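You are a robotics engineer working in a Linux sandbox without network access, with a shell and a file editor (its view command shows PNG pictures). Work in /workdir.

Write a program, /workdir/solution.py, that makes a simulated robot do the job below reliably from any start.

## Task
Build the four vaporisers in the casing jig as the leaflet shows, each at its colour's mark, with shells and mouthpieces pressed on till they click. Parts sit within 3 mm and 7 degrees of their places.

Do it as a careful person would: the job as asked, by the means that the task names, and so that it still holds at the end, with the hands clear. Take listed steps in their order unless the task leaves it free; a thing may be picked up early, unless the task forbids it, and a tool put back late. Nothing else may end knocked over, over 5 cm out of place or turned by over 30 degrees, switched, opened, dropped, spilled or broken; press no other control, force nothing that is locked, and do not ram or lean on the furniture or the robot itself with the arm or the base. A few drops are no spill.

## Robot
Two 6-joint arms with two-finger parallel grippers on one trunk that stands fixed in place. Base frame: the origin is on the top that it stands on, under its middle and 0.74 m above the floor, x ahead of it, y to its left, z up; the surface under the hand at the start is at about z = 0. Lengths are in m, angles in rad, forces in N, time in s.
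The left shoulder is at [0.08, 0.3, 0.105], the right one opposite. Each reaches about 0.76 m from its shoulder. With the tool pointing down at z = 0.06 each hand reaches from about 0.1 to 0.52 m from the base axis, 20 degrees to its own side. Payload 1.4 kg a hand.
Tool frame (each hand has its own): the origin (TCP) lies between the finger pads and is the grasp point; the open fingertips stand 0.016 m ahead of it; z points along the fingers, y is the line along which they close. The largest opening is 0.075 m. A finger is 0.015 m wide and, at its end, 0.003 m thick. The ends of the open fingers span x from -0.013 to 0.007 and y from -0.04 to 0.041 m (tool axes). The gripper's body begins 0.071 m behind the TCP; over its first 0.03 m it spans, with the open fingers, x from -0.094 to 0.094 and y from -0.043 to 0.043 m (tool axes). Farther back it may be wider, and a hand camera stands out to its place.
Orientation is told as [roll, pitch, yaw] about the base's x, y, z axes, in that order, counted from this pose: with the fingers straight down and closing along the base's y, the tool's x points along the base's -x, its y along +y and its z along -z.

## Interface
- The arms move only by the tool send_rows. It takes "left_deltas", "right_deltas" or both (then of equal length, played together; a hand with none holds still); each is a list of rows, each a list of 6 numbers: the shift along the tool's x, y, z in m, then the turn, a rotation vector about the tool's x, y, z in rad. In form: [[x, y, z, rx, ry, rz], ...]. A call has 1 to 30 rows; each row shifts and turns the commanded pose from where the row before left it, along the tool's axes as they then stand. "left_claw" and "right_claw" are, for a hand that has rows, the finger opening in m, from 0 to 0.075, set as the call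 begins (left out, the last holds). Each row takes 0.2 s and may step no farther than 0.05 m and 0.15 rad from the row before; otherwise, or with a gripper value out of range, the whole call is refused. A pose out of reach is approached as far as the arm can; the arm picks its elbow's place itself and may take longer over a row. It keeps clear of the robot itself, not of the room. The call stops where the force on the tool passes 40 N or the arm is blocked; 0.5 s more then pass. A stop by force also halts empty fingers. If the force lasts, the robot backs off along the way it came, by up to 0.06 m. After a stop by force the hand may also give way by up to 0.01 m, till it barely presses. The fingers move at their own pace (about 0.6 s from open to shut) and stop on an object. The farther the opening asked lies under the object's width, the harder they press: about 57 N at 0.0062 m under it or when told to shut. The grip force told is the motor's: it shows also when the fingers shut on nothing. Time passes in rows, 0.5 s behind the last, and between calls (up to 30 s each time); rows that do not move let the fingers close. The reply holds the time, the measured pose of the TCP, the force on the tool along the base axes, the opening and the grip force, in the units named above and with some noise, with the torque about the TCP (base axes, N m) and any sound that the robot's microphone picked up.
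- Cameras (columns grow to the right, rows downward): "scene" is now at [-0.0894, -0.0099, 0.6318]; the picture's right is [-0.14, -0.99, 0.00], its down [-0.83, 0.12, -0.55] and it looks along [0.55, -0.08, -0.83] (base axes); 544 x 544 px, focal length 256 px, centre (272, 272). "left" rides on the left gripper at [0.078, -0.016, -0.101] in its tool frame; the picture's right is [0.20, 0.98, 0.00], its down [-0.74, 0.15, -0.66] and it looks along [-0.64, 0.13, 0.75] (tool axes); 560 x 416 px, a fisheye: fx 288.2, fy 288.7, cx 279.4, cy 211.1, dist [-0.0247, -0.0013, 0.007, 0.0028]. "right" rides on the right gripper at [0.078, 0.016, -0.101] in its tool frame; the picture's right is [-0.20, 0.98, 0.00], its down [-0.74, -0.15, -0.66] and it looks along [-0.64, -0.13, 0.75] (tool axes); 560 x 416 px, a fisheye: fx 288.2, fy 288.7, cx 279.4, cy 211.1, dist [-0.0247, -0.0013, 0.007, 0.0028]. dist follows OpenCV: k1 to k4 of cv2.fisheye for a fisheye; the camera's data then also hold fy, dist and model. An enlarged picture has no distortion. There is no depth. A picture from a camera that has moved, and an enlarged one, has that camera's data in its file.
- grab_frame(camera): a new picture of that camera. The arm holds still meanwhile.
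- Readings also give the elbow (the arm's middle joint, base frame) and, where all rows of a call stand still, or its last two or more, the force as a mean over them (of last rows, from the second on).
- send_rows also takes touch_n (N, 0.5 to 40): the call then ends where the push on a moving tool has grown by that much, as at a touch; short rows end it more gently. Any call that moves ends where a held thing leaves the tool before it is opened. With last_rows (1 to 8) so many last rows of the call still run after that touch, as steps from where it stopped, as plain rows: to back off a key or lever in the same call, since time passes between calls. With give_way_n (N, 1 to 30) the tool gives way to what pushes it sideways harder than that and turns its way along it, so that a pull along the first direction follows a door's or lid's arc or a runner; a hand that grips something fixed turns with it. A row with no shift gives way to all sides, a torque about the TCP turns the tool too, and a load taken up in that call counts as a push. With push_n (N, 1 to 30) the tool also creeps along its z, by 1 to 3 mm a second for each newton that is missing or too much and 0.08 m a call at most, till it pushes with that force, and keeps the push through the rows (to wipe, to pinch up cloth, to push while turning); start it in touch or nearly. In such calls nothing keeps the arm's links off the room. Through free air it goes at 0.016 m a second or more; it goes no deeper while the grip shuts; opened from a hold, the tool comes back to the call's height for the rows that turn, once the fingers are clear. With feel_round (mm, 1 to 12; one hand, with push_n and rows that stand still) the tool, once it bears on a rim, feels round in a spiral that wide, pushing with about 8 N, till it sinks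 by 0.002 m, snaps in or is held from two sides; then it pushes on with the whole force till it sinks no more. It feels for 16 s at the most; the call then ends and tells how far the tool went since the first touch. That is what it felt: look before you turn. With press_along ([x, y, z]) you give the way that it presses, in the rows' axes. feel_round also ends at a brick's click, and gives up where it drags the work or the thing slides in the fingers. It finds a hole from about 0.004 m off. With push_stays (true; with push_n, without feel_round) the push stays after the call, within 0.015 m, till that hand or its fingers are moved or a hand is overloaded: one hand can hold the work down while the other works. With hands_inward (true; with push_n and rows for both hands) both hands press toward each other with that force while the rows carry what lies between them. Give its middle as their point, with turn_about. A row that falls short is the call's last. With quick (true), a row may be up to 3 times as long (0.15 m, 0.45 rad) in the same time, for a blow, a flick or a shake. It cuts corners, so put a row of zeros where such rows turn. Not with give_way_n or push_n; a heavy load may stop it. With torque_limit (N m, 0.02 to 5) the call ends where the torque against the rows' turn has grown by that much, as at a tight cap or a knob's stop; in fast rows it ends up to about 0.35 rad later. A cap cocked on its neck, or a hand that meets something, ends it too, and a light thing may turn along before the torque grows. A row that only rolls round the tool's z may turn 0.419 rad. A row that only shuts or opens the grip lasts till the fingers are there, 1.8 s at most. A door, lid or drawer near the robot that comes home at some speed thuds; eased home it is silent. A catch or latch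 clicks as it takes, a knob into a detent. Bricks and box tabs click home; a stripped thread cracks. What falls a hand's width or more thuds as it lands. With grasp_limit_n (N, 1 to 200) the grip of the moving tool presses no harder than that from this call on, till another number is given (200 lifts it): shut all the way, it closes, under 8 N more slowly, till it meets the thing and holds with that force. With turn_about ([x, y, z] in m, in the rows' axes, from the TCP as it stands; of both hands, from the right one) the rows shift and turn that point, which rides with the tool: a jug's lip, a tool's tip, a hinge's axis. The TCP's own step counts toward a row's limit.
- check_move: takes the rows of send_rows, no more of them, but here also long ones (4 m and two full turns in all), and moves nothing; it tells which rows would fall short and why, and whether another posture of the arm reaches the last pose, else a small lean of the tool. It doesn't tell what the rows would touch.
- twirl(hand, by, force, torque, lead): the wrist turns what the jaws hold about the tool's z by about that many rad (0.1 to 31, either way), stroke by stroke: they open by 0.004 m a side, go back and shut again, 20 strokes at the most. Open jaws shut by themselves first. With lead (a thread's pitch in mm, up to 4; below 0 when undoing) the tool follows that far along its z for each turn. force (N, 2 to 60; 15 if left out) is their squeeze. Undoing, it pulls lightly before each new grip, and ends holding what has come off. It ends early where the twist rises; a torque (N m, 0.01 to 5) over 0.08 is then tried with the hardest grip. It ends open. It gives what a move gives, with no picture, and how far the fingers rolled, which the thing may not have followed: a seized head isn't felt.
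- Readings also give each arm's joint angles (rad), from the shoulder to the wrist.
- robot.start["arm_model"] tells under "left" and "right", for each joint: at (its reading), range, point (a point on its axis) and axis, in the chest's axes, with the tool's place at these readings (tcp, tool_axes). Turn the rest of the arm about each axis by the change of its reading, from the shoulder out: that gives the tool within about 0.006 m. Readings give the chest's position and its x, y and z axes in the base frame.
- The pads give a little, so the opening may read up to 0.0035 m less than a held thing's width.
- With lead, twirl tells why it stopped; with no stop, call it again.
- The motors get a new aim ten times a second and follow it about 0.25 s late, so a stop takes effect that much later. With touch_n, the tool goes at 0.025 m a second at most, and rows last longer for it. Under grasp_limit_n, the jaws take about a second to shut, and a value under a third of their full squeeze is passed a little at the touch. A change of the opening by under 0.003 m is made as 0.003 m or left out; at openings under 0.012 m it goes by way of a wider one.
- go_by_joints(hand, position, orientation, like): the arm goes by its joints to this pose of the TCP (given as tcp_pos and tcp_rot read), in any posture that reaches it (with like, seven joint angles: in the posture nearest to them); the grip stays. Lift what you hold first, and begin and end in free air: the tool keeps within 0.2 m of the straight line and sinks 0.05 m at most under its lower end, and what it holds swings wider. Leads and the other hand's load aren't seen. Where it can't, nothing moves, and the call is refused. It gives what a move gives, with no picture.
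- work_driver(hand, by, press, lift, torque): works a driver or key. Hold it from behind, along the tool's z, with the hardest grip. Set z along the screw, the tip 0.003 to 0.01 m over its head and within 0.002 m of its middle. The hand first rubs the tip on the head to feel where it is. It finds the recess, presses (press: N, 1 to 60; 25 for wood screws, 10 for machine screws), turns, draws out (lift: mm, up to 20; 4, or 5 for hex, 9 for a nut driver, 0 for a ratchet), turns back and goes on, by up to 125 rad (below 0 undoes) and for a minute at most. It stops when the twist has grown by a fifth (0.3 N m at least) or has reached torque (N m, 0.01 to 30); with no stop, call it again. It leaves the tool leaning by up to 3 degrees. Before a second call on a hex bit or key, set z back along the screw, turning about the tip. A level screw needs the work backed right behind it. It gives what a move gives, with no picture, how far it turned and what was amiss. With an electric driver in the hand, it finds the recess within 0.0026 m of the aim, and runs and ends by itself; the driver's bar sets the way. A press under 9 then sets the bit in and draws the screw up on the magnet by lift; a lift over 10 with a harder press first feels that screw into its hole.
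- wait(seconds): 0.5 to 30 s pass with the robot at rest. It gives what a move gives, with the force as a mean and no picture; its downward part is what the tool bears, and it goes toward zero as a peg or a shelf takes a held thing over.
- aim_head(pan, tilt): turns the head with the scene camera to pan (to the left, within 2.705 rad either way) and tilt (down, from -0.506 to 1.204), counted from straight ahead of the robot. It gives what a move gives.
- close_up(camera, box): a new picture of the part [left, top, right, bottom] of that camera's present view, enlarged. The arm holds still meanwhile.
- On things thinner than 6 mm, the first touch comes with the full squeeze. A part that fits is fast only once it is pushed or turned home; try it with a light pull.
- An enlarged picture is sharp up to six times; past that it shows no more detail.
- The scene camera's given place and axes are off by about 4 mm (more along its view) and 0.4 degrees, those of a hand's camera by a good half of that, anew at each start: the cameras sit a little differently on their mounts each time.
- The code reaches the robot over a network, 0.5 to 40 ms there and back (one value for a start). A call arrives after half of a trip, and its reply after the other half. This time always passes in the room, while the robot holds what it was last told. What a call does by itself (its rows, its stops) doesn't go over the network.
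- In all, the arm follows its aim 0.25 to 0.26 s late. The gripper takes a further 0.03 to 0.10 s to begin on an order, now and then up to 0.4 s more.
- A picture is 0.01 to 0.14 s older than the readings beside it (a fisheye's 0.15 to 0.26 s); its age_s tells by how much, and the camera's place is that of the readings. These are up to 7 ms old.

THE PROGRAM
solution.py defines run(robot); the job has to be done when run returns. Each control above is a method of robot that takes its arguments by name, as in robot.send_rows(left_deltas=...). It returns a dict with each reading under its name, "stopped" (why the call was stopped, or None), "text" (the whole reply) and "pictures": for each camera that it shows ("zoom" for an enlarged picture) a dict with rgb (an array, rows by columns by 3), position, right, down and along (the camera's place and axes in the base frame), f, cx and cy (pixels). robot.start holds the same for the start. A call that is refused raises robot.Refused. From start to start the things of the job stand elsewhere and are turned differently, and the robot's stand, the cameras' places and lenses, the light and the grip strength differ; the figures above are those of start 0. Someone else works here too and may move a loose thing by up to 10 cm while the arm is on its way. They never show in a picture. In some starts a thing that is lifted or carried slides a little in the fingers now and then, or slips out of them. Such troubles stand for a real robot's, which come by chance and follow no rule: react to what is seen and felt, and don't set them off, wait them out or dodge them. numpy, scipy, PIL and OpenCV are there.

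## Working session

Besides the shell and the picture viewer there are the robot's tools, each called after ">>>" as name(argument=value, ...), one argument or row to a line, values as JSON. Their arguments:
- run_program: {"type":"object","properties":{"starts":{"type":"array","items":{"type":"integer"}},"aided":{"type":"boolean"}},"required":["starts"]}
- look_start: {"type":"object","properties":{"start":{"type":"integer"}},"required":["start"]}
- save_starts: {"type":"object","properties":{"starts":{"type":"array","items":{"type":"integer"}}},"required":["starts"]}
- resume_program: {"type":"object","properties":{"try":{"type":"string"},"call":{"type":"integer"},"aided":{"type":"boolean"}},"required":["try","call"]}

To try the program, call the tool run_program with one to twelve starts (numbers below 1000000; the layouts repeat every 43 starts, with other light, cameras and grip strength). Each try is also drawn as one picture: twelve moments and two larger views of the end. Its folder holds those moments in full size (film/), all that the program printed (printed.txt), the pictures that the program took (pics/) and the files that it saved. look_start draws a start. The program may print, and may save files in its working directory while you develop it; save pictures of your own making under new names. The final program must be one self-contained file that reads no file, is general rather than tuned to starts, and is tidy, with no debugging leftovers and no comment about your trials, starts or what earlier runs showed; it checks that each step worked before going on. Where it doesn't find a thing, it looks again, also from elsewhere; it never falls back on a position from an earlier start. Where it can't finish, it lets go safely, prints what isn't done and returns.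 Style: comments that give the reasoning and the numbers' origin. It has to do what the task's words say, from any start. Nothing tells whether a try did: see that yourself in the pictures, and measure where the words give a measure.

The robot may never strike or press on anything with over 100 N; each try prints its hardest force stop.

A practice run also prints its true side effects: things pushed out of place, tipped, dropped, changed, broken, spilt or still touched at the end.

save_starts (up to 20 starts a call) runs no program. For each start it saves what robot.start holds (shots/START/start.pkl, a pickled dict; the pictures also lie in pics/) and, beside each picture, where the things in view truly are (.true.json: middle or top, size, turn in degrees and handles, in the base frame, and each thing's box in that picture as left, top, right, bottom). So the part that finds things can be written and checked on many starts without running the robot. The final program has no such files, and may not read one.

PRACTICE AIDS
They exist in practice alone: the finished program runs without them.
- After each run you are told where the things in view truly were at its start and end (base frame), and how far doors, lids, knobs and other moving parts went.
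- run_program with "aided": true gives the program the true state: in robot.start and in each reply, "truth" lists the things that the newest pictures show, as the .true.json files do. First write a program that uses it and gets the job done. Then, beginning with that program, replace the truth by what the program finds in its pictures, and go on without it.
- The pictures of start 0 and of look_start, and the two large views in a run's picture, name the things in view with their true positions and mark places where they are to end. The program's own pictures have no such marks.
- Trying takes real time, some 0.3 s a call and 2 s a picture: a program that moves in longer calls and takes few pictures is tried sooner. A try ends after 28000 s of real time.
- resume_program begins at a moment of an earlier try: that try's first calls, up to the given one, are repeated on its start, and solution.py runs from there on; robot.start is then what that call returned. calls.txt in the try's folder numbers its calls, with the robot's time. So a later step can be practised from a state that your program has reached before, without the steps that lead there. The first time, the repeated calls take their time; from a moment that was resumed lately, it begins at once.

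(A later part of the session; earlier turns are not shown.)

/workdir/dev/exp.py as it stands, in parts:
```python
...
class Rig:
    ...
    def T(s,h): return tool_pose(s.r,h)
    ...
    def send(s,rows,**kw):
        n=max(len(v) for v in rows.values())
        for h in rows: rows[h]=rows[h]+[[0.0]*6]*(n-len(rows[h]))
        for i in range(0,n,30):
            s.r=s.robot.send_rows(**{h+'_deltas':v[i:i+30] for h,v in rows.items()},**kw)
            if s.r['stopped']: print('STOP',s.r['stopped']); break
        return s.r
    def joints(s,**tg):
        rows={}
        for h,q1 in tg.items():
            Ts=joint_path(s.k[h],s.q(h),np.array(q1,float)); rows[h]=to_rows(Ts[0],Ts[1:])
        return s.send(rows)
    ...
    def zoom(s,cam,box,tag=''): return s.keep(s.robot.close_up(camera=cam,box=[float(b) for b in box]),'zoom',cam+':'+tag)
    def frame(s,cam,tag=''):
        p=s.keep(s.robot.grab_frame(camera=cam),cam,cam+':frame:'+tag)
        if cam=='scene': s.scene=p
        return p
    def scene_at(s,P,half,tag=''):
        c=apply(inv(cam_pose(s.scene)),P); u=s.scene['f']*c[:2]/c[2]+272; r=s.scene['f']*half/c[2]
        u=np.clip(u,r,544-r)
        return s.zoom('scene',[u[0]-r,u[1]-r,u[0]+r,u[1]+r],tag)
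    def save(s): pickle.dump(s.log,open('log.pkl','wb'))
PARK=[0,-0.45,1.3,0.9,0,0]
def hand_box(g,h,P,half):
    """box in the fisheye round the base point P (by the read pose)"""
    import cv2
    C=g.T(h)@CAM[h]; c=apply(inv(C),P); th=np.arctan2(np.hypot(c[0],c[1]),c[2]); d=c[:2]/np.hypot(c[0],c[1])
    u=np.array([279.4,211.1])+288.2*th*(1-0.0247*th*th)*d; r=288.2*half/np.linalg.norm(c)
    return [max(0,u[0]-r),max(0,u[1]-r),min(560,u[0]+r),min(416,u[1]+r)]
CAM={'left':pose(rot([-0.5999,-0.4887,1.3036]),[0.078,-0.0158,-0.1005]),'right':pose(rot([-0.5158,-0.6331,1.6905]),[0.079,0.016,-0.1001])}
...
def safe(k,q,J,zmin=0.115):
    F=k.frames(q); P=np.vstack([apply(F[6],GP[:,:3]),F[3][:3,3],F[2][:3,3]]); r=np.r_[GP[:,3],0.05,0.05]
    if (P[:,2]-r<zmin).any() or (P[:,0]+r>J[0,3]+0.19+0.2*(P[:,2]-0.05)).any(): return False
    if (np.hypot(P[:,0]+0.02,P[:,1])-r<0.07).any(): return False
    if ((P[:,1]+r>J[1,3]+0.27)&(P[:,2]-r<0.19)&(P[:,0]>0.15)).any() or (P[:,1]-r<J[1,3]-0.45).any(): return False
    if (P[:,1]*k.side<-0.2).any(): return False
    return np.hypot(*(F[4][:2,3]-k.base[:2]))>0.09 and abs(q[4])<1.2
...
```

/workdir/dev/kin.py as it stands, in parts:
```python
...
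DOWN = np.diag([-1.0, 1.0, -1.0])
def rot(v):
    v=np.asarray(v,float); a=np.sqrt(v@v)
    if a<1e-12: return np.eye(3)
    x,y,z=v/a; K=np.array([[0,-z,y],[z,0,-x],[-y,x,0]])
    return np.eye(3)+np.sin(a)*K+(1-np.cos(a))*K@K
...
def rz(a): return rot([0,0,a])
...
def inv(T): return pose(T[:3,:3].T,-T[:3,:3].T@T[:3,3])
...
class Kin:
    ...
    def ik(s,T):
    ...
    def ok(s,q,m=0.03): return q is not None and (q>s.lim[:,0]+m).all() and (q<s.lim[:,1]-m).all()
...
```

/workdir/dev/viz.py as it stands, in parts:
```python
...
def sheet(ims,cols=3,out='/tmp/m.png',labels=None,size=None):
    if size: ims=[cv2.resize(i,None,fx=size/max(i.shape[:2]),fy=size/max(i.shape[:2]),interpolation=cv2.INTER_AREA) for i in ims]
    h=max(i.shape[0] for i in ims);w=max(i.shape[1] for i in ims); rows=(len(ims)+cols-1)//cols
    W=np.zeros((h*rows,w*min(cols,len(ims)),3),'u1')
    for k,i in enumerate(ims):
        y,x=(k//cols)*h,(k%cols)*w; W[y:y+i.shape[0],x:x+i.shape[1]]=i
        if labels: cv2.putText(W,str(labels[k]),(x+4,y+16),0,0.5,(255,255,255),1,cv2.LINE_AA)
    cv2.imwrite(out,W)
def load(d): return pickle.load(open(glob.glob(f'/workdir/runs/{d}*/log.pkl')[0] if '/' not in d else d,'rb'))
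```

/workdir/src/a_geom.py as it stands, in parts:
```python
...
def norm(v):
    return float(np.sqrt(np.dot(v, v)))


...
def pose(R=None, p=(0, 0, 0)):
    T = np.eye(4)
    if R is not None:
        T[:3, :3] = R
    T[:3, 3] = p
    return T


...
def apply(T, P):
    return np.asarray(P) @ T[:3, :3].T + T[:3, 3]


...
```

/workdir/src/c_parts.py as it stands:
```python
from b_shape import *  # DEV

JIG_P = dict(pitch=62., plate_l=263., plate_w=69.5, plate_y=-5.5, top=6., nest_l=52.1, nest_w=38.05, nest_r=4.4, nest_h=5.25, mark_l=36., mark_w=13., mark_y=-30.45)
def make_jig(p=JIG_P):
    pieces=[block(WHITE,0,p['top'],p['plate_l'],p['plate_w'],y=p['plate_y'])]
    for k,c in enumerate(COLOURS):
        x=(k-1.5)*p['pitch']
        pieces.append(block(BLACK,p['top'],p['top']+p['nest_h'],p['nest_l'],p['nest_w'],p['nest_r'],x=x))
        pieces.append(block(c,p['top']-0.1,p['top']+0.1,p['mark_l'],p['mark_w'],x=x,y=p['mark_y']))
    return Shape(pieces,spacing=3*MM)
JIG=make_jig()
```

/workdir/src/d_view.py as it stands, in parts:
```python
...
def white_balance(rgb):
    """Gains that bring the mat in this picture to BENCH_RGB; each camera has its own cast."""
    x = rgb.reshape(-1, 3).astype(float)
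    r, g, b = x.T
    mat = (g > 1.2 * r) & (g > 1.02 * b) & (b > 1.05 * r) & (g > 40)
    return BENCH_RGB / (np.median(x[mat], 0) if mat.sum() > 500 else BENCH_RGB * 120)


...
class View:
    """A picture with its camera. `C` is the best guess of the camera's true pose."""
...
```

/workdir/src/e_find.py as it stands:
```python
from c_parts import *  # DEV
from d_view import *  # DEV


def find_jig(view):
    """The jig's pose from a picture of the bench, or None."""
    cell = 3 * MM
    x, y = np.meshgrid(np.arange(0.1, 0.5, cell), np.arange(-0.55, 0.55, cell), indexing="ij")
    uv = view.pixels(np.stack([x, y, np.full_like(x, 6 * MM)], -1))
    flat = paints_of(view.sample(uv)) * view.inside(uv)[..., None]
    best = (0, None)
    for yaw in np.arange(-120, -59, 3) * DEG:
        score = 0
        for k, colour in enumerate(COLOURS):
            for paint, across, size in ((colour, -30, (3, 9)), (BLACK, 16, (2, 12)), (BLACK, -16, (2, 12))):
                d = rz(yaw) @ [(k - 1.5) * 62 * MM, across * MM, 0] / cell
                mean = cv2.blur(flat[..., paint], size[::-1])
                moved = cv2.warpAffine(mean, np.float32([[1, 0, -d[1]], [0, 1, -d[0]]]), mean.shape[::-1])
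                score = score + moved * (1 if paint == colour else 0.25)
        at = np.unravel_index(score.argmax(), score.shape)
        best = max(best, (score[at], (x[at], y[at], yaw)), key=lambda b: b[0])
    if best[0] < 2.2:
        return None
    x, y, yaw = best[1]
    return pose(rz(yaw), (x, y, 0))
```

View /tmp/m.png

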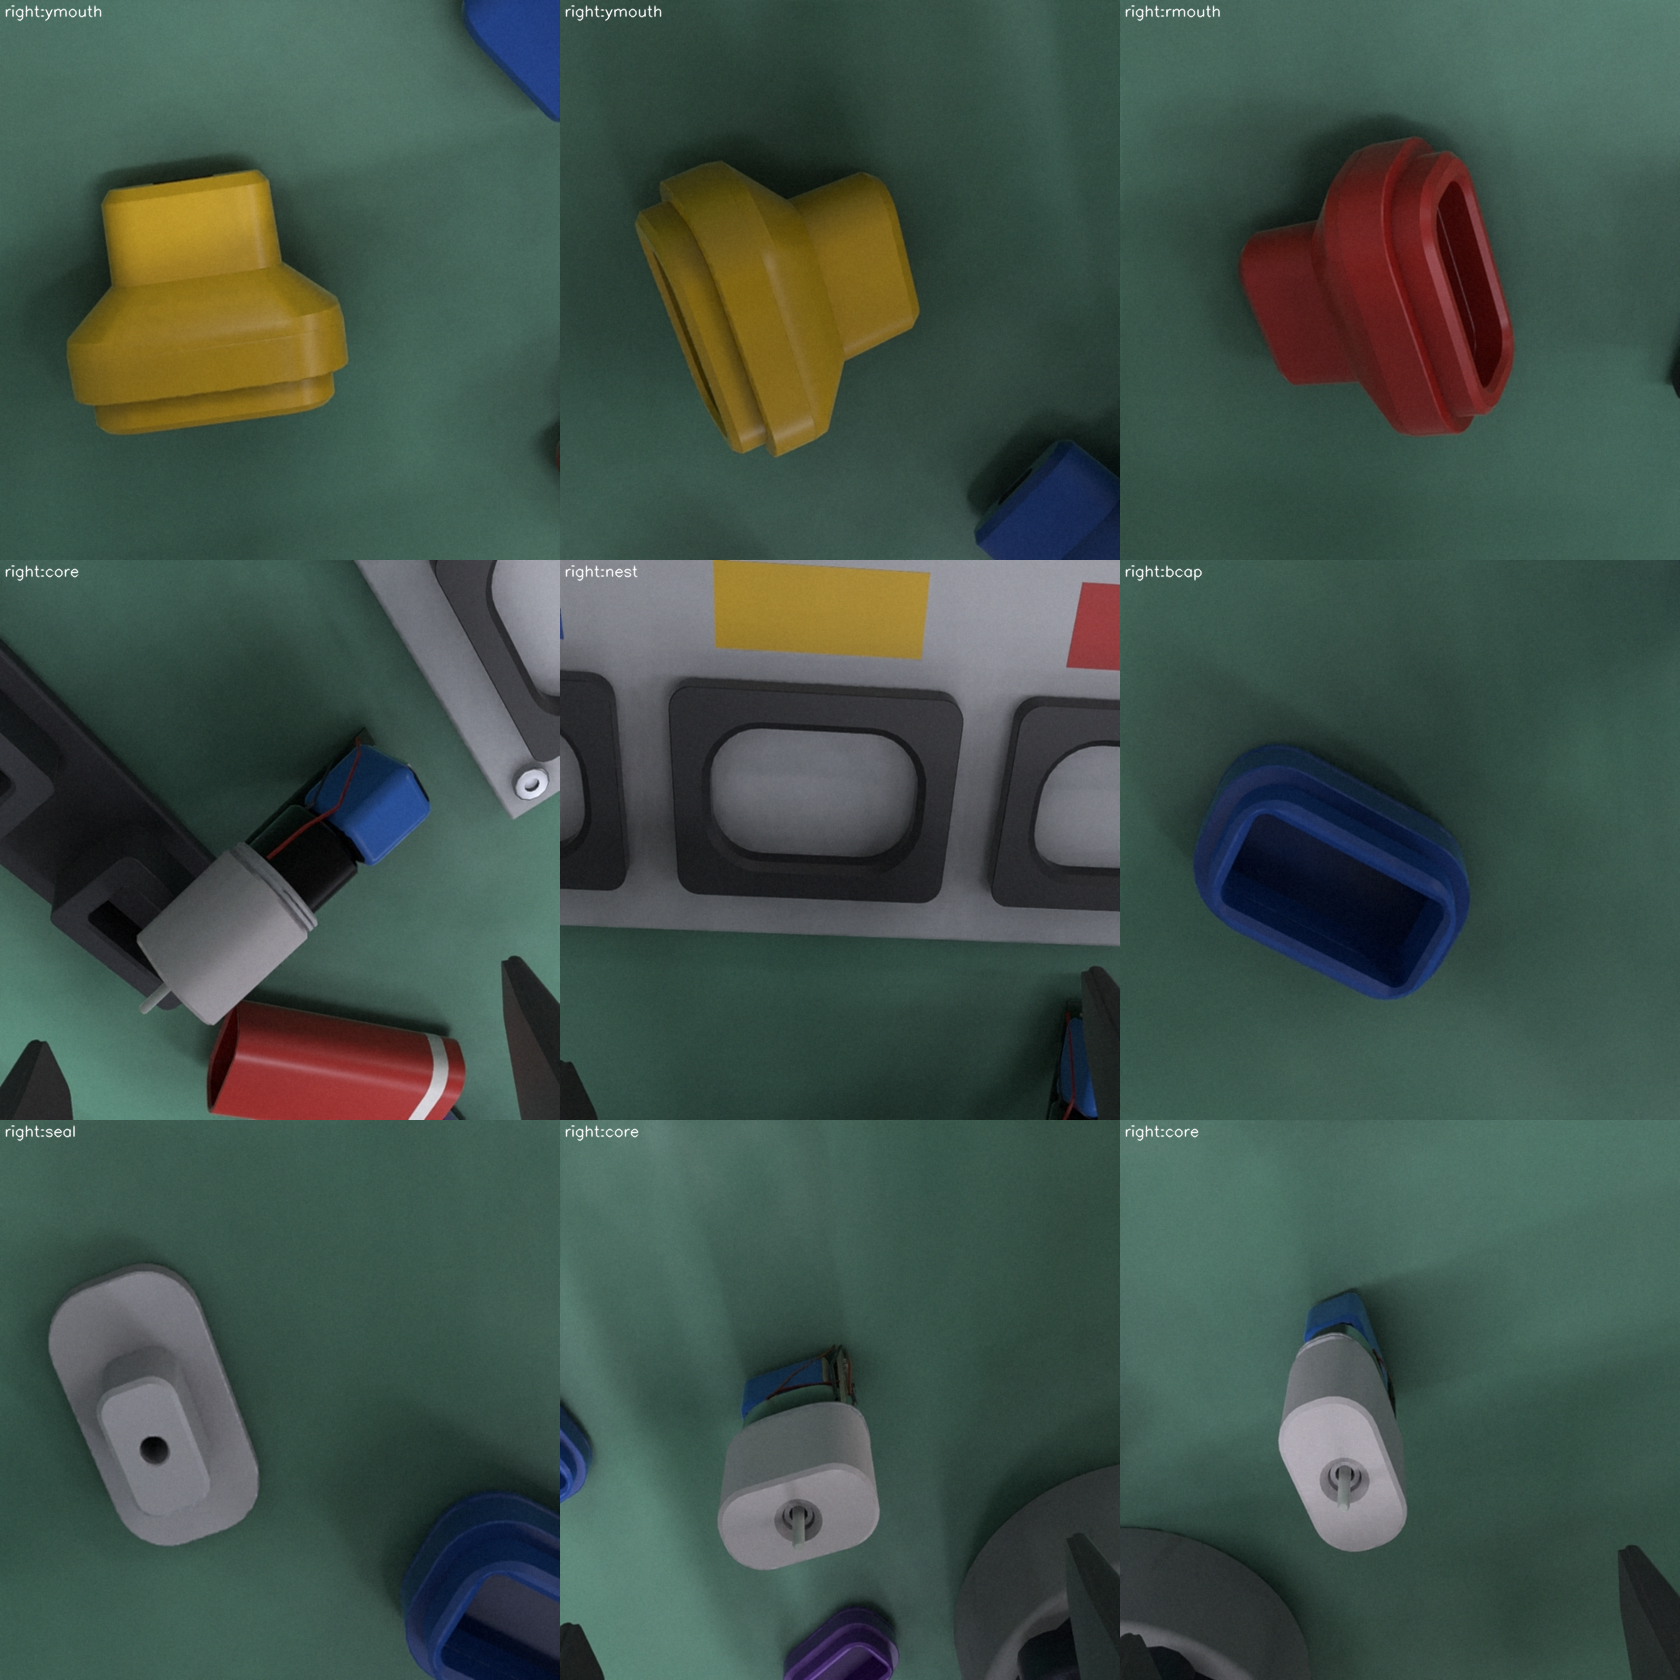

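```bash
cd /workdir && python3 - <<'E'
import json,glob
for s in (0,1,2,3):
    t=json.load(open(glob.glob(f'shots/{s}/pics/*scene.true.json')[0]))
    t=t if isinstance(t,list) else t.get('things',t)
    print(s)
    for o in t: print('  ',o['name'],o.get('centre'),o.get('size'),o.get('yaw'),o.get('tilt'))
E
cat runs/005_start0/solution.py
```

```text
0
   red end cap [0.228, 0.257, 0.009] [0.038, 0.024, 0.017] -19.0 0
   padded core [0.332, 0.035, 0.028] [0.032, 0.018, 0.08] -4.0 67
   top seal [0.137, 0.041, 0.007] [0.032, 0.018, 0.014] 33.0 0
   yellow end cap [0.429, 0.241, 0.009] [0.038, 0.024, 0.017] -80.0 0
   padded core [0.496, -0.335, 0.04] [0.032, 0.018, 0.08] 162.0 0
   top seal [0.155, -0.162, 0.007] [0.032, 0.018, 0.014] -119.0 0
   blue end cap [0.142, -0.107, 0.009] [0.038, 0.024, 0.017] -76.0 0
   top seal [0.435, -0.059, 0.007] [0.032, 0.018, 0.014] 117.0 0
   purple end cap [0.085, -0.011, 0.009] [0.038, 0.024, 0.017] 29.0 0
   padded core [0.072, -0.095, 0.04] [0.032, 0.018, 0.08] -180.0 0
   top seal [0.153, -0.255, 0.007] [0.032, 0.018, 0.014] 76.0 0
   red shell [0.366, 0.114, 0.012] [0.038, 0.024, 0.073] -145.0 90
   red mouthpiece [0.375, -0.23, 0.01] [0.038, 0.024, 0.031] 26.0 111
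   yellow shell [0.195, 0.197, 0.037] [0.038, 0.024, 0.073] -115.0 0
   yellow mouthpiece [0.33, -0.293, 0.01] [0.038, 0.024, 0.031] -97.0 111
   blue shell [0.195, 0.12, 0.012] [0.038, 0.024, 0.073] -9.0 90
1
   red end cap [0.127, 0.029, 0.009] [0.038, 0.024, 0.017] 62.0 0
   padded core [0.384, 0.042, 0.028] [0.032, 0.018, 0.08] -2.0 66
   top seal [0.195, -0.313, 0.007] [0.032, 0.018, 0.014] 148.0 0
   yellow end cap [0.156, 0.184, 0.009] [0.038, 0.024, 0.017] 72.0 0
   padded core [0.399, 0.148, 0.04] [0.032, 0.018, 0.08] -153.0 0
   top seal [0.186, -0.061, 0.007] [0.032, 0.018, 0.014] 150.0 0
   blue end cap [0.157, 0.293, 0.009] [0.038, 0.024, 0.017] -152.0 0
   padded core [0.191, -0.017, 0.04] [0.032, 0.018, 0.08] 10.0 0
   top seal [0.173, -0.214, 0.007] [0.032, 0.018, 0.014] -124.0 0
   purple end cap [0.454, 0.17, 0.009] [0.038, 0.024, 0.017] 128.0 0
   padded core [0.456, -0.188, 0.04] [0.032, 0.018, 0.08] -118.0 0
   top seal [0.127, -0.069, 0.007] [0.032, 0.018, 0.014] -155.0 0
   red shell [0.476, -0.039, 0.012] [0.038, 0.024, 0.073] 4.0 90
   red mouthpiece [0.473, -0.131, 0.01] [0.038, 0.024, 0.031] 96.0 111
   yellow shell [0.393, 0.275, 0.012] [0.038, 0.024, 0.073] -42.0 90
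   yellow mouthpiece [0.405, -0.362, 0.01] [0.038, 0.024, 0.031] -108.0 111
2
   red end cap [0.435, 0.343, 0.009] [0.038, 0.024, 0.017] -72.0 0
   padded core [0.222, 0.175, 0.04] [0.032, 0.018, 0.08] -59.0 0
   top seal [0.357, 0.058, 0.007] [0.032, 0.018, 0.014] 40.0 0
   yellow end cap [0.174, 0.008, 0.009] [0.038, 0.024, 0.017] -172.0 0
   padded core [0.368, -0.003, 0.04] [0.032, 0.018, 0.08] -170.0 0
   top seal [0.401, -0.339, 0.007] [0.032, 0.018, 0.014] 2.0 0
   blue end cap [0.354, 0.126, 0.009] [0.038, 0.024, 0.017] 145.0 0
   padded core [0.435, 0.224, 0.04] [0.032, 0.018, 0.08] -36.0 0
   top seal [0.112, -0.008, 0.007] [0.032, 0.018, 0.014] -121.0 0
   purple end cap [0.206, 0.089, 0.009] [0.038, 0.024, 0.017] 119.0 0
   padded core [0.263, 0.085, 0.046] [0.032, 0.018, 0.08] 105.0 0
   top seal [0.15, -0.272, 0.007] [0.032, 0.018, 0.014] -105.0 0
   red shell [0.476, 0.147, 0.037] [0.038, 0.024, 0.073] -116.0 0
   red mouthpiece [0.413, -0.15, 0.01] [0.038, 0.024, 0.031] 117.0 111
   yellow shell [0.185, 0.252, 0.012] [0.038, 0.024, 0.073] -143.0 90
   yellow mouthpiece [0.322, -0.195, 0.01] [0.038, 0.024, 0.031] -74.0 111
3
   red end cap [0.242, 0.093, 0.009] [0.038, 0.024, 0.017] -170.0 0
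   padded core [0.368, -0.067, 0.04] [0.032, 0.018, 0.08] 11.0 0
   top seal [0.474, -0.571, 0.007] [0.032, 0.018, 0.014] 142.0 0
   yellow end cap [0.356, -0.221, 0.009] [0.038, 0.024, 0.017] -128.0 0
   padded core [0.531, -0.452, 0.04] [0.032, 0.018, 0.08] 55.0 0
   blue end cap [0.473, 0.044, 0.009] [0.038, 0.024, 0.017] -82.0 0
   padded core [0.379, -0.308, 0.021] [0.032, 0.018, 0.08] -71.0 68
   top seal [0.187, -0.231, 0.007] [0.032, 0.018, 0.014] -100.0 0
   purple end cap [0.072, 0.077, 0.009] [0.038, 0.024, 0.017] -153.0 0
   padded core [0.242, -0.228, 0.04] [0.032, 0.018, 0.08] -95.0 0
   top seal [0.168, -0.141, 0.007] [0.032, 0.018, 0.014] -164.0 0
   red shell [0.453, -0.041, 0.012] [0.038, 0.024, 0.073] -156.0 90
   red mouthpiece [0.301, -0.438, 0.01] [0.038, 0.024, 0.031] -110.0 111
   yellow shell [0.353, 0.094, 0.012] [0.038, 0.024, 0.073] 22.0 90
   yellow mouthpiece [0.446, -0.383, 0.015] [0.038, 0.024, 0.031] -124.0 0
   blue shell [0.231, -0.021, 0.012] [0.038, 0.024, 0.073] 26.0 90
import sys; sys.path.insert(0,'/workdir/dev')
from exp import *
def run(robot):
    g=Rig(robot)
    g.joints(left=PARK,right=PARK)
    g.r=robot.aim_head(pan=0.0,tilt=0.75); g.frame('scene')
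    c=np.array(g.scene['position']); P=np.array([0.26,0.03,0.33])
    v=c-np.array([0.26,-0.02,0.33]); v/=np.linalg.norm(v)
    z=np.array([0,1.0,0]); z=z-v*(v@z); z/=np.linalg.norm(z)
    R=np.array([v,np.cross(z,v),z]).T
    for a in (0,1.57,-1.57,3.14):
        T=pose(R@rz(a),P); q=g.k['right'].ik(T); print(a,q)
        if not g.k['right'].ok(q): continue
        g.goto('right',T); print(g.r['right_tcp_pos'])
        for w in (0.075,0.024):
            g.send({'right':[[0]*6]*3},right_claw=w)
            g.scene_at(apply(g.T('right'),[0,0,-0.06]),0.125,f'grip{a}_{w}')
            if w<0.05: g.scene_at(apply(g.T('right'),[0,0,-0.02]),0.05,f'tip{a}_{w}')
    g.send({'right':[[0]*6]*3},right_claw=0.075)
    g.joints(right=PARK)
    def look(h,P,yaw,tilt,d=0.05,half=0.035,tag=''):
        T=pose(rz(yaw)@ry(-tilt)@DOWN,P)@pose(None,[0,0,-d])
        q=g.k[h].ik(T)
        if not g.k[h].ok(q): print('no',tag,q); return
        up=pose(None,[0,0,0.03])@T
        g.goto(h,T); g.frame(h,tag); g.zoom(h,hand_box(g,h,P,half),tag)
    look('right',[0.25,-0.2,0.06],0.5,0,0.07,tag='via')
    look('right',[0.33,-0.293,0.01],0.0,0,0.06,tag='ymouth')
    look('right',[0.33,-0.293,0.01],1.5,0,0.06,tag='ymouth')
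    look('right',[0.375,-0.23,0.01],0.4,0,0.06,tag='rmouth')
    look('right',[0.332,0.035,0.03],1.2,0.2,0.08,0.055,tag='core')
    look('right',[0.27,-0.03,0.01],0.3,0.0,0.08,0.05,tag='nest')
    look('right',[0.27,-0.03,0.01],1.5,0.0,0.08,0.05,tag='nest')
    look('right',[0.2,-0.1,0.01],1.5,0.0,0.12,0.05,tag='via')
    look('right',[0.142,-0.107,0.01],1.0,0.0,0.11,0.035,tag='bcap')
    look('right',[0.155,-0.162,0.01],1.0,0.0,0.11,0.03,tag='seal')
    look('right',[0.072,-0.095,0.04],1.57,0.0,0.09,0.055,tag='core')
    look('right',[0.072,-0.095,0.04],3.1,0.0,0.09,0.055,tag='core')
    g.save()
```

```bash
cd /workdir && cat > solution.py <<'E'
import sys; sys.path.insert(0,'/workdir/dev')
from exp import *
import e_find as V
import json,glob
def run(robot):
    g=Rig(robot); rng=np.random.default_rng(1)
    things=robot.start['truth']
    g.joints(left=PARK,right=PARK)
    g.r=robot.aim_head(pan=0.0,tilt=1.05); p=g.frame('scene')
    J=V.find_jig(V.View(p,V.white_balance(p['rgb'][200:350,200:350])))
    g.scene_at(J[:3,3],0.15,'jig')
    for y in (-0.07,0.0,0.07):
        for z in (0.06,0.14): g.scene_at([0.55,J[1,3]+y,z],0.06,'leaflet')
    todo=[('leaflet',np.array([0.54,J[1,3]-0.03,0.14]),0.05),('leaflet',np.array([0.53,J[1,3]-0.08,0.06]),0.05)]
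    seen={}
    for o in things:
        k=(o['name'].split()[-1],int(o['tilt']>30))
        if seen.get(k,0)<(2 if k[0] in('core',) else 1): seen[k]=seen.get(k,0)+1; todo.append((o['name'],np.array(o['centre']),max(o['size'])*0.62+0.012))
    print(len(todo))
    for h in ('right','left'):
        k=g.k[h]
        for name,c,half in todo:
            if (c[1]-J[1,3]>0)!=(h=='left') and abs(c[1])>0.1: continue
            n=0;tries=0;dirs=[]
            while n<(1 if name=='leaflet' else 2) and tries<6000:
                tries+=1
                a=rng.uniform(0,6.28); d=rng.normal(size=3); d[2]=abs(d[2]); d/=np.linalg.norm(d)
                if any(d@e>0.7 for e in dirs) or (name=='leaflet' and d[0]>-0.6): continue
                R=rot(rng.uniform(0,1.4)*np.array([np.cos(a),np.sin(a),0]))@rz(rng.uniform(-3.14,3.14))@DOWN
                P=c+d*rng.uniform(0.17,0.25)-R@CAM[h][:3,3]; T=pose(R,P)
                q=k.ik(T)
                if not k.ok(q,0.06) or not safe(k,q,J,0.105): continue
                u=apply(inv(T@CAM[h]),c)
                if u[2]<0 or abs(u[0]/u[2])>0.6 or not -0.55<u[1]/u[2]<0.0: continue
                q0=g.q(h)
                if not all(safe(k,q0+(q-q0)*s,J,0.095) for s in np.linspace(0.1,1,12)): continue
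                g.joints(**{h:q}); g.send({h:[[0]*6]})
                p=g.zoom(h,hand_box(g,h,c,half),name); p['target']=c; n+=1; dirs.append(d)
        g.joints(**{h:PARK})
    g.save()
E
```

```text
(no output)
```

>>> run_program(
  starts=[0,1,2,3],
  aided=true,
)

```text
start 0: the program ran to its end; ended at 68 s after 51 calls; force stops 0; side effects: none; picture: runs/007_start0/film.png
truly, at the start (base frame, m): red end cap middle [0.228, 0.257, 0.009], turned -19.0 degrees; padded core middle [0.332, 0.035, 0.028], turned -4.0 degrees; top seal middle [0.137, 0.041, 0.007], turned 33.0 degrees; yellow end cap middle [0.429, 0.241, 0.009], turned -80.0 degrees; padded core middle [0.496, -0.335, 0.04], turned 162.0 degrees; top seal middle [0.155, -0.162, 0.007], turned -119.0 degrees; blue end cap middle [0.142, -0.107, 0.009], turned -76.0 degrees; top seal middle [0.435, -0.059, 0.007], turned 117.0 degrees; purple end cap middle [0.085, -0.011, 0.009], turned 29.0 degrees; padded core middle [0.072, -0.095, 0.04], turned -180.0 degrees; top seal middle [0.153, -0.255, 0.007], turned 76.0 degrees; red shell middle [0.366, 0.114, 0.012], turned -145.0 degrees; red mouthpiece middle [0.375, -0.23, 0.01], turned 26.0 degrees; yellow shell middle [0.195, 0.197, 0.037], turned -115.0 degrees; yellow mouthpiece middle [0.33, -0.293, 0.01], turned -97.0 degrees; blue shell middle [0.195, 0.12, 0.012], turned -9.0 degrees
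truly, at the end (base frame, m): red end cap middle [0.228, 0.257, 0.009], turned -19.0 degrees; padded core middle [0.332, 0.035, 0.028], turned -4.0 degrees; top seal middle [0.137, 0.041, 0.007], turned 33.0 degrees; yellow end cap middle [0.429, 0.241, 0.009], turned -80.0 degrees; padded core middle [0.496, -0.335, 0.04], turned 162.0 degrees; top seal middle [0.155, -0.162, 0.007], turned -119.0 degrees; blue end cap middle [0.142, -0.107, 0.009], turned -76.0 degrees; padded core middle [0.163, -0.359, 0.04], turned -82.0 degrees; top seal middle [0.435, -0.059, 0.007], turned 117.0 degrees; purple end cap middle [0.085, -0.011, 0.009], turned 29.0 degrees; padded core middle [0.072, -0.095, 0.04], turned -180.0 degrees; top seal middle [0.153, -0.255, 0.007], turned 76.0 degrees; red shell middle [0.366, 0.114, 0.012], turned -145.0 degrees; red mouthpiece middle [0.375, -0.23, 0.01], turned 26.0 degrees; yellow shell middle [0.195, 0.197, 0.037], turned -115.0 degrees; yellow mouthpiece middle [0.33, -0.293, 0.01], turned -97.0 degrees
10

start 1: the program ran to its end; ended at 94 s after 63 calls; force stops 0; side effects: none; picture: runs/007_start1/film.png
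truly, at the start (base frame, m): red end cap middle [0.127, 0.029, 0.009], turned 62.0 degrees; padded core middle [0.384, 0.042, 0.028], turned -2.0 degrees; top seal middle [0.195, -0.313, 0.007], turned 148.0 degrees; yellow end cap middle [0.156, 0.184, 0.009], turned 72.0 degrees; padded core middle [0.399, 0.148, 0.04], turned -153.0 degrees; top seal middle [0.186, -0.061, 0.007], turned 150.0 degrees; blue end cap middle [0.157, 0.293, 0.009], turned -152.0 degrees; padded core middle [0.191, -0.017, 0.04], turned 10.0 degrees; top seal middle [0.173, -0.214, 0.007], turned -124.0 degrees; purple end cap middle [0.454, 0.17, 0.009], turned 128.0 degrees; padded core middle [0.456, -0.188, 0.04], turned -118.0 degrees; top seal middle [0.127, -0.069, 0.007], turned -155.0 degrees; red shell middle [0.476, -0.039, 0.012], turned 4.0 degrees; red mouthpiece middle [0.473, -0.131, 0.01], turned 96.0 degrees; yellow shell middle [0.393, 0.275, 0.012], turned -42.0 degrees; yellow mouthpiece middle [0.405, -0.362, 0.01], turned -108.0 degrees
truly, at the end (base frame, m): red end cap middle [0.127, 0.029, 0.009], turned 62.0 degrees; padded core middle [0.384, 0.042, 0.028], turned -2.0 degrees; top seal middle [0.195, -0.313, 0.007], turned 148.0 degrees; yellow end cap middle [0.156, 0.184, 0.009], turned 72.0 degrees; padded core middle [0.399, 0.148, 0.04], turned -153.0 degrees; top seal middle [0.186, -0.061, 0.007], turned 150.0 degrees; blue end cap middle [0.157, 0.293, 0.009], turned -152.0 degrees; padded core middle [0.191, -0.017, 0.04], turned 10.0 degrees; top seal middle [0.173, -0.214, 0.007], turned -124.0 degrees; purple end cap middle [0.454, 0.17, 0.009], turned 128.0 degrees; padded core middle [0.456, -0.188, 0.04], turned -118.0 degrees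; top seal middle [0.127, -0.069, 0.007], turned -155.0 degrees; red shell middle [0.476, -0.039, 0.012], turned 4.0 degrees; red mouthpiece middle [0.473, -0.131, 0.01], turned 96.0 degrees; yellow shell middle [0.393, 0.275, 0.012], turned -42.0 degrees; yellow mouthpiece middle [0.405, -0.362, 0.01], turned -108.0 degrees
9

start 2: the program ran to its end; ended at 69 s after 51 calls; force stops 0; side effects: none; picture: runs/007_start2/film.png
truly, at the start (base frame, m): red end cap middle [0.435, 0.343, 0.009], turned -72.0 degrees; padded core middle [0.222, 0.175, 0.04], turned -59.0 degrees; top seal middle [0.357, 0.058, 0.007], turned 40.0 degrees; yellow end cap middle [0.174, 0.008, 0.009], turned -172.0 degrees; padded core middle [0.368, -0.003, 0.04], turned -170.0 degrees; top seal middle [0.401, -0.339, 0.007], turned 2.0 degrees; blue end cap middle [0.354, 0.126, 0.009], turned 145.0 degrees; padded core middle [0.435, 0.224, 0.04], turned -36.0 degrees; top seal middle [0.112, -0.008, 0.007], turned -121.0 degrees; purple end cap middle [0.206, 0.089, 0.009], turned 119.0 degrees; padded core middle [0.263, 0.085, 0.046], turned 105.0 degrees; top seal middle [0.15, -0.272, 0.007], turned -105.0 degrees; red shell middle [0.476, 0.147, 0.037], turned -116.0 degrees; red mouthpiece middle [0.413, -0.15, 0.01], turned 117.0 degrees; yellow shell middle [0.185, 0.252, 0.012], turned -143.0 degrees; yellow mouthpiece middle [0.322, -0.195, 0.01], turned -74.0 degrees
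truly, at the end (base frame, m): red end cap middle [0.435, 0.343, 0.009], turned -72.0 degrees; padded core middle [0.222, 0.175, 0.04], turned -59.0 degrees; top seal middle [0.357, 0.058, 0.007], turned 40.0 degrees; yellow end cap middle [0.174, 0.008, 0.009], turned -172.0 degrees; padded core middle [0.368, -0.003, 0.04], turned -170.0 degrees; top seal middle [0.401, -0.339, 0.007], turned 2.0 degrees; blue end cap middle [0.354, 0.126, 0.009], turned 145.0 degrees; padded core middle [0.435, 0.224, 0.04], turned -36.0 degrees; top seal middle [0.112, -0.008, 0.007], turned -121.0 degrees; purple end cap middle [0.206, 0.089, 0.009], turned 119.0 degrees; padded core middle [0.263, 0.085, 0.046], turned 105.0 degrees; top seal middle [0.15, -0.272, 0.007], turned -105.0 degrees; red shell middle [0.476, 0.147, 0.037], turned -116.0 degrees; red mouthpiece middle [0.413, -0.15, 0.01], turned 117.0 degrees; yellow shell middle [0.185, 0.252, 0.012], turned -143.0 degrees; yellow mouthpiece middle [0.322, -0.195, 0.01], turned -74.0 degrees
9

start 3: the program ran to its end; ended at 65 s after 45 calls; force stops 0; side effects: none; picture: runs/007_start3/film.png
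truly, at the start (base frame, m): red end cap middle [0.242, 0.093, 0.009], turned -170.0 degrees; padded core middle [0.368, -0.067, 0.04], turned 11.0 degrees; top seal middle [0.474, -0.571, 0.007], turned 142.0 degrees; yellow end cap middle [0.356, -0.221, 0.009], turned -128.0 degrees; padded core middle [0.531, -0.452, 0.04], turned 55.0 degrees; blue end cap middle [0.473, 0.044, 0.009], turned -82.0 degrees; padded core middle [0.379, -0.308, 0.021], turned -71.0 degrees; top seal middle [0.187, -0.231, 0.007], turned -100.0 degrees; purple end cap middle [0.072, 0.077, 0.009], turned -153.0 degrees; padded core middle [0.242, -0.228, 0.04], turned -95.0 degrees; top seal middle [0.168, -0.141, 0.007], turned -164.0 degrees; red shell middle [0.453, -0.041, 0.012], turned -156.0 degrees; red mouthpiece middle [0.301, -0.438, 0.01], turned -110.0 degrees; yellow shell middle [0.353, 0.094, 0.012], turned 22.0 degrees; yellow mouthpiece middle [0.446, -0.383, 0.015], turned -124.0 degrees; blue shell middle [0.231, -0.021, 0.012], turned 26.0 degrees
truly, at the end (base frame, m): red end cap middle [0.242, 0.093, 0.009], turned -170.0 degrees; padded core middle [0.368, -0.067, 0.04], turned 11.0 degrees; top seal middle [0.474, -0.571, 0.007], turned 142.0 degrees; yellow end cap middle [0.356, -0.221, 0.009], turned -128.0 degrees; padded core middle [0.531, -0.452, 0.04], turned 55.0 degrees; blue end cap middle [0.473, 0.044, 0.009], turned -82.0 degrees; padded core middle [0.379, -0.308, 0.021], turned -71.0 degrees; top seal middle [0.187, -0.231, 0.007], turned -100.0 degrees; purple end cap middle [0.072, 0.077, 0.009], turned -153.0 degrees; padded core middle [0.242, -0.228, 0.04], turned -95.0 degrees; top seal middle [0.168, -0.141, 0.007], turned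 -164.0 degrees; red shell middle [0.453, -0.041, 0.012], turned -156.0 degrees; red mouthpiece middle [0.301, -0.438, 0.01], turned -110.0 degrees; yellow shell middle [0.353, 0.094, 0.012], turned 22.0 degrees; yellow mouthpiece middle [0.446, -0.383, 0.015], turned -124.0 degrees; blue shell middle [0.231, -0.021, 0.012], turned 26.0 degrees
10
```

```bash
cd /workdir && cat > /tmp/a.py <<'E'
import sys; sys.path.insert(0,'/workdir/dev')
from viz import *
ims=[];lab=[]
for s in range(4):
    L=load(f'007_start{s}')
    print(s,[(i,p['tag']) for i,p in enumerate(L) if not p['tag'].startswith('scene')])
    for i,p in enumerate(L):
        if p['tag'] in('left:leaflet','right:leaflet') : ims.append(p['rgb'][...,::-1]); lab.append(f'{s} {i}')
sheet(ims[:6],3,labels=lab)
E
python3 /tmp/a.py
```

```text
0 [(8, 'right:padded core'), (9, 'right:padded core'), (10, 'right:padded core'), (11, 'right:padded core'), (12, 'right:red mouthpiece'), (13, 'left:leaflet'), (14, 'left:padded core'), (15, 'left:padded core'), (16, 'left:top seal'), (17, 'left:padded core'), (18, 'left:red shell'), (19, 'left:yellow shell'), (20, 'left:yellow shell')]
1 [(8, 'right:leaflet'), (9, 'right:leaflet'), (10, 'right:red end cap'), (11, 'right:padded core'), (12, 'right:padded core'), (13, 'right:top seal'), (14, 'right:padded core'), (15, 'right:padded core'), (16, 'right:red shell'), (17, 'right:red mouthpiece'), (18, 'left:leaflet'), (19, 'left:red end cap'), (20, 'left:padded core'), (21, 'left:padded core'), (22, 'left:padded core'), (23, 'left:padded core'), (24, 'left:padded core')]
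2 [(8, 'right:leaflet'), (9, 'right:leaflet'), (10, 'right:padded core'), (11, 'right:red mouthpiece'), (12, 'left:leaflet'), (13, 'left:leaflet'), (14, 'left:padded core'), (15, 'left:padded core'), (16, 'left:top seal'), (17, 'left:padded core'), (18, 'left:red shell'), (19, 'left:red shell'), (20, 'left:yellow shell')]
3 [(8, 'right:leaflet'), (9, 'right:leaflet'), (10, 'right:padded core'), (11, 'right:padded core'), (12, 'right:padded core'), (13, 'right:red mouthpiece'), (14, 'right:yellow mouthpiece'), (15, 'right:yellow mouthpiece'), (16, 'left:padded core'), (17, 'left:padded core'), (18, 'left:red shell')]
```

View /tmp/m.png

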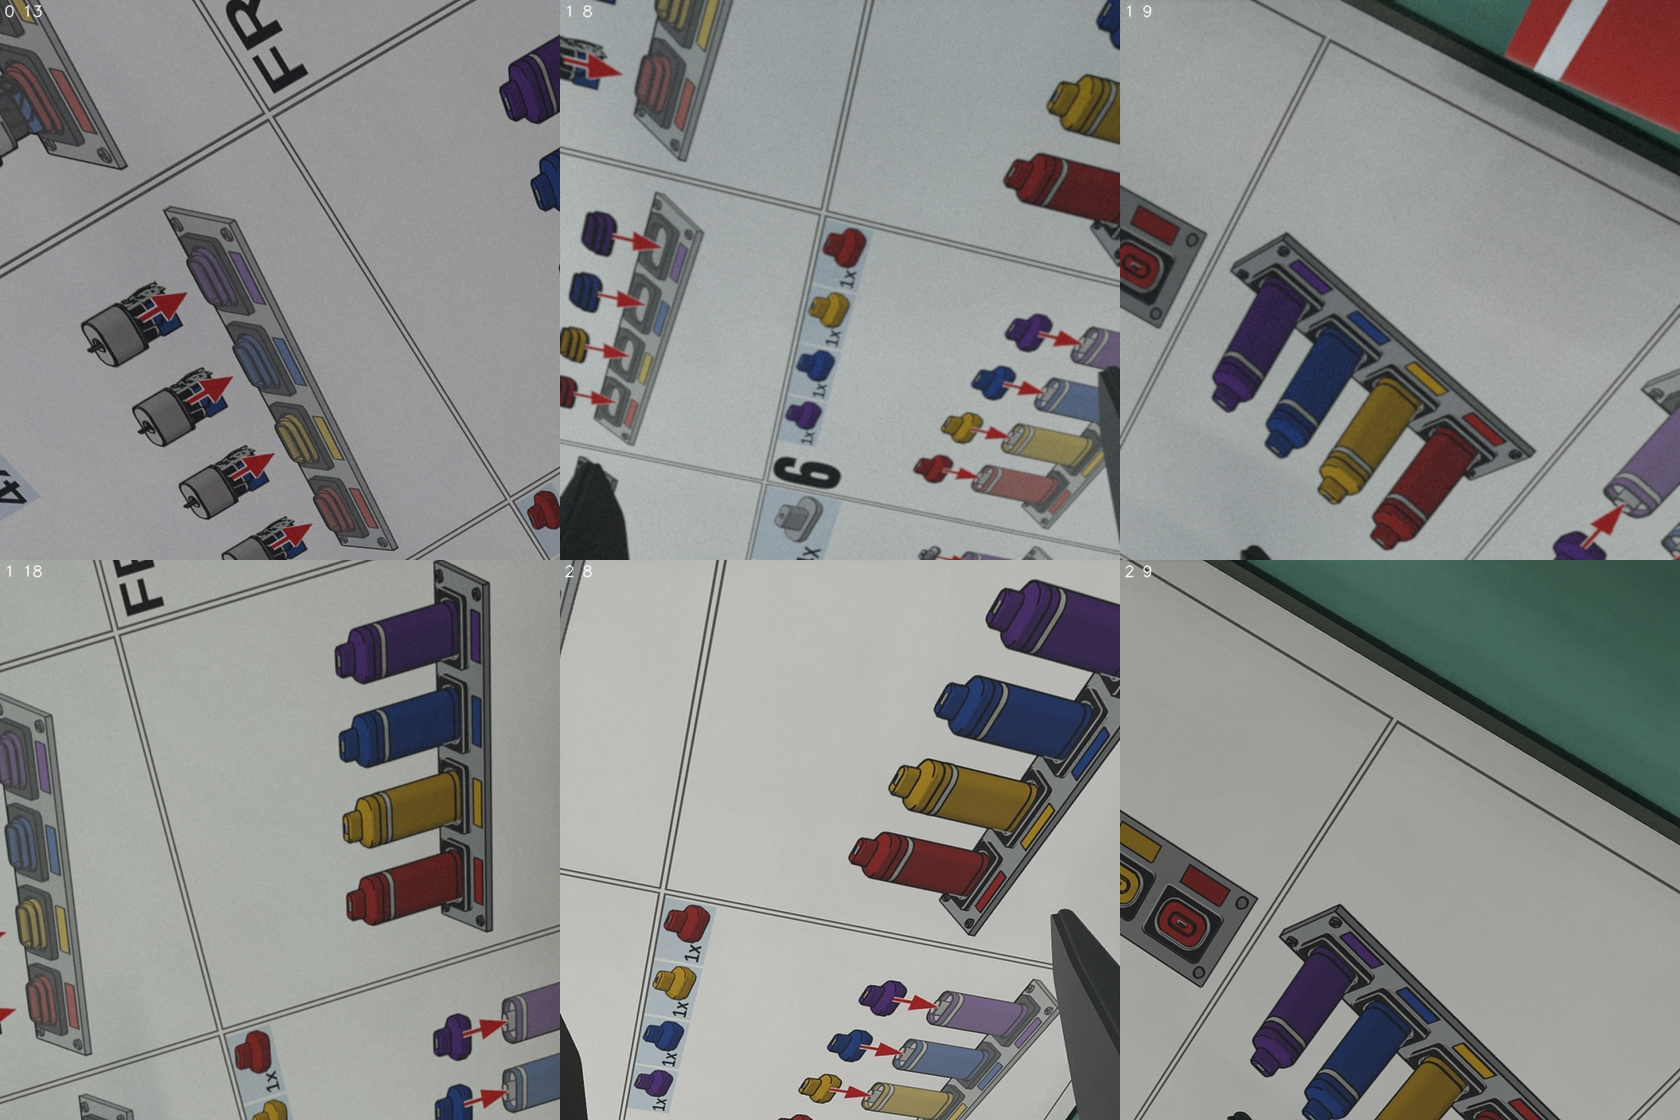

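```bash
cd /workdir && cat > /tmp/a.py <<'E'
import sys; sys.path.insert(0,'/workdir/dev')
from viz import *
L=load('007_start0'); im=L[13]['rgb'][...,::-1]
M=cv2.getRotationMatrix2D((190,400),-118,2.2); M[:,2]+=(90,-120)
a=cv2.warpAffine(im,M,(560,560),flags=cv2.INTER_CUBIC)
ims=[np.clip(a*1.5,0,255).astype('u1')];lab=['leaflet']
for s,ids in ((0,(8,9,10,11,14,17)),(1,(11,14,15,20,23)),(2,(10,14,15)),(3,(10,))):
    L=load(f'007_start{s}')
    for i in ids: ims.append(np.clip(L[i]['rgb'][...,::-1]*1.4,0,255).astype('u1')); lab.append(f'{s} {i}')
sheet(ims,4,labels=lab,size=440)
E
python3 /tmp/a.py
```

```text
(no output)
```

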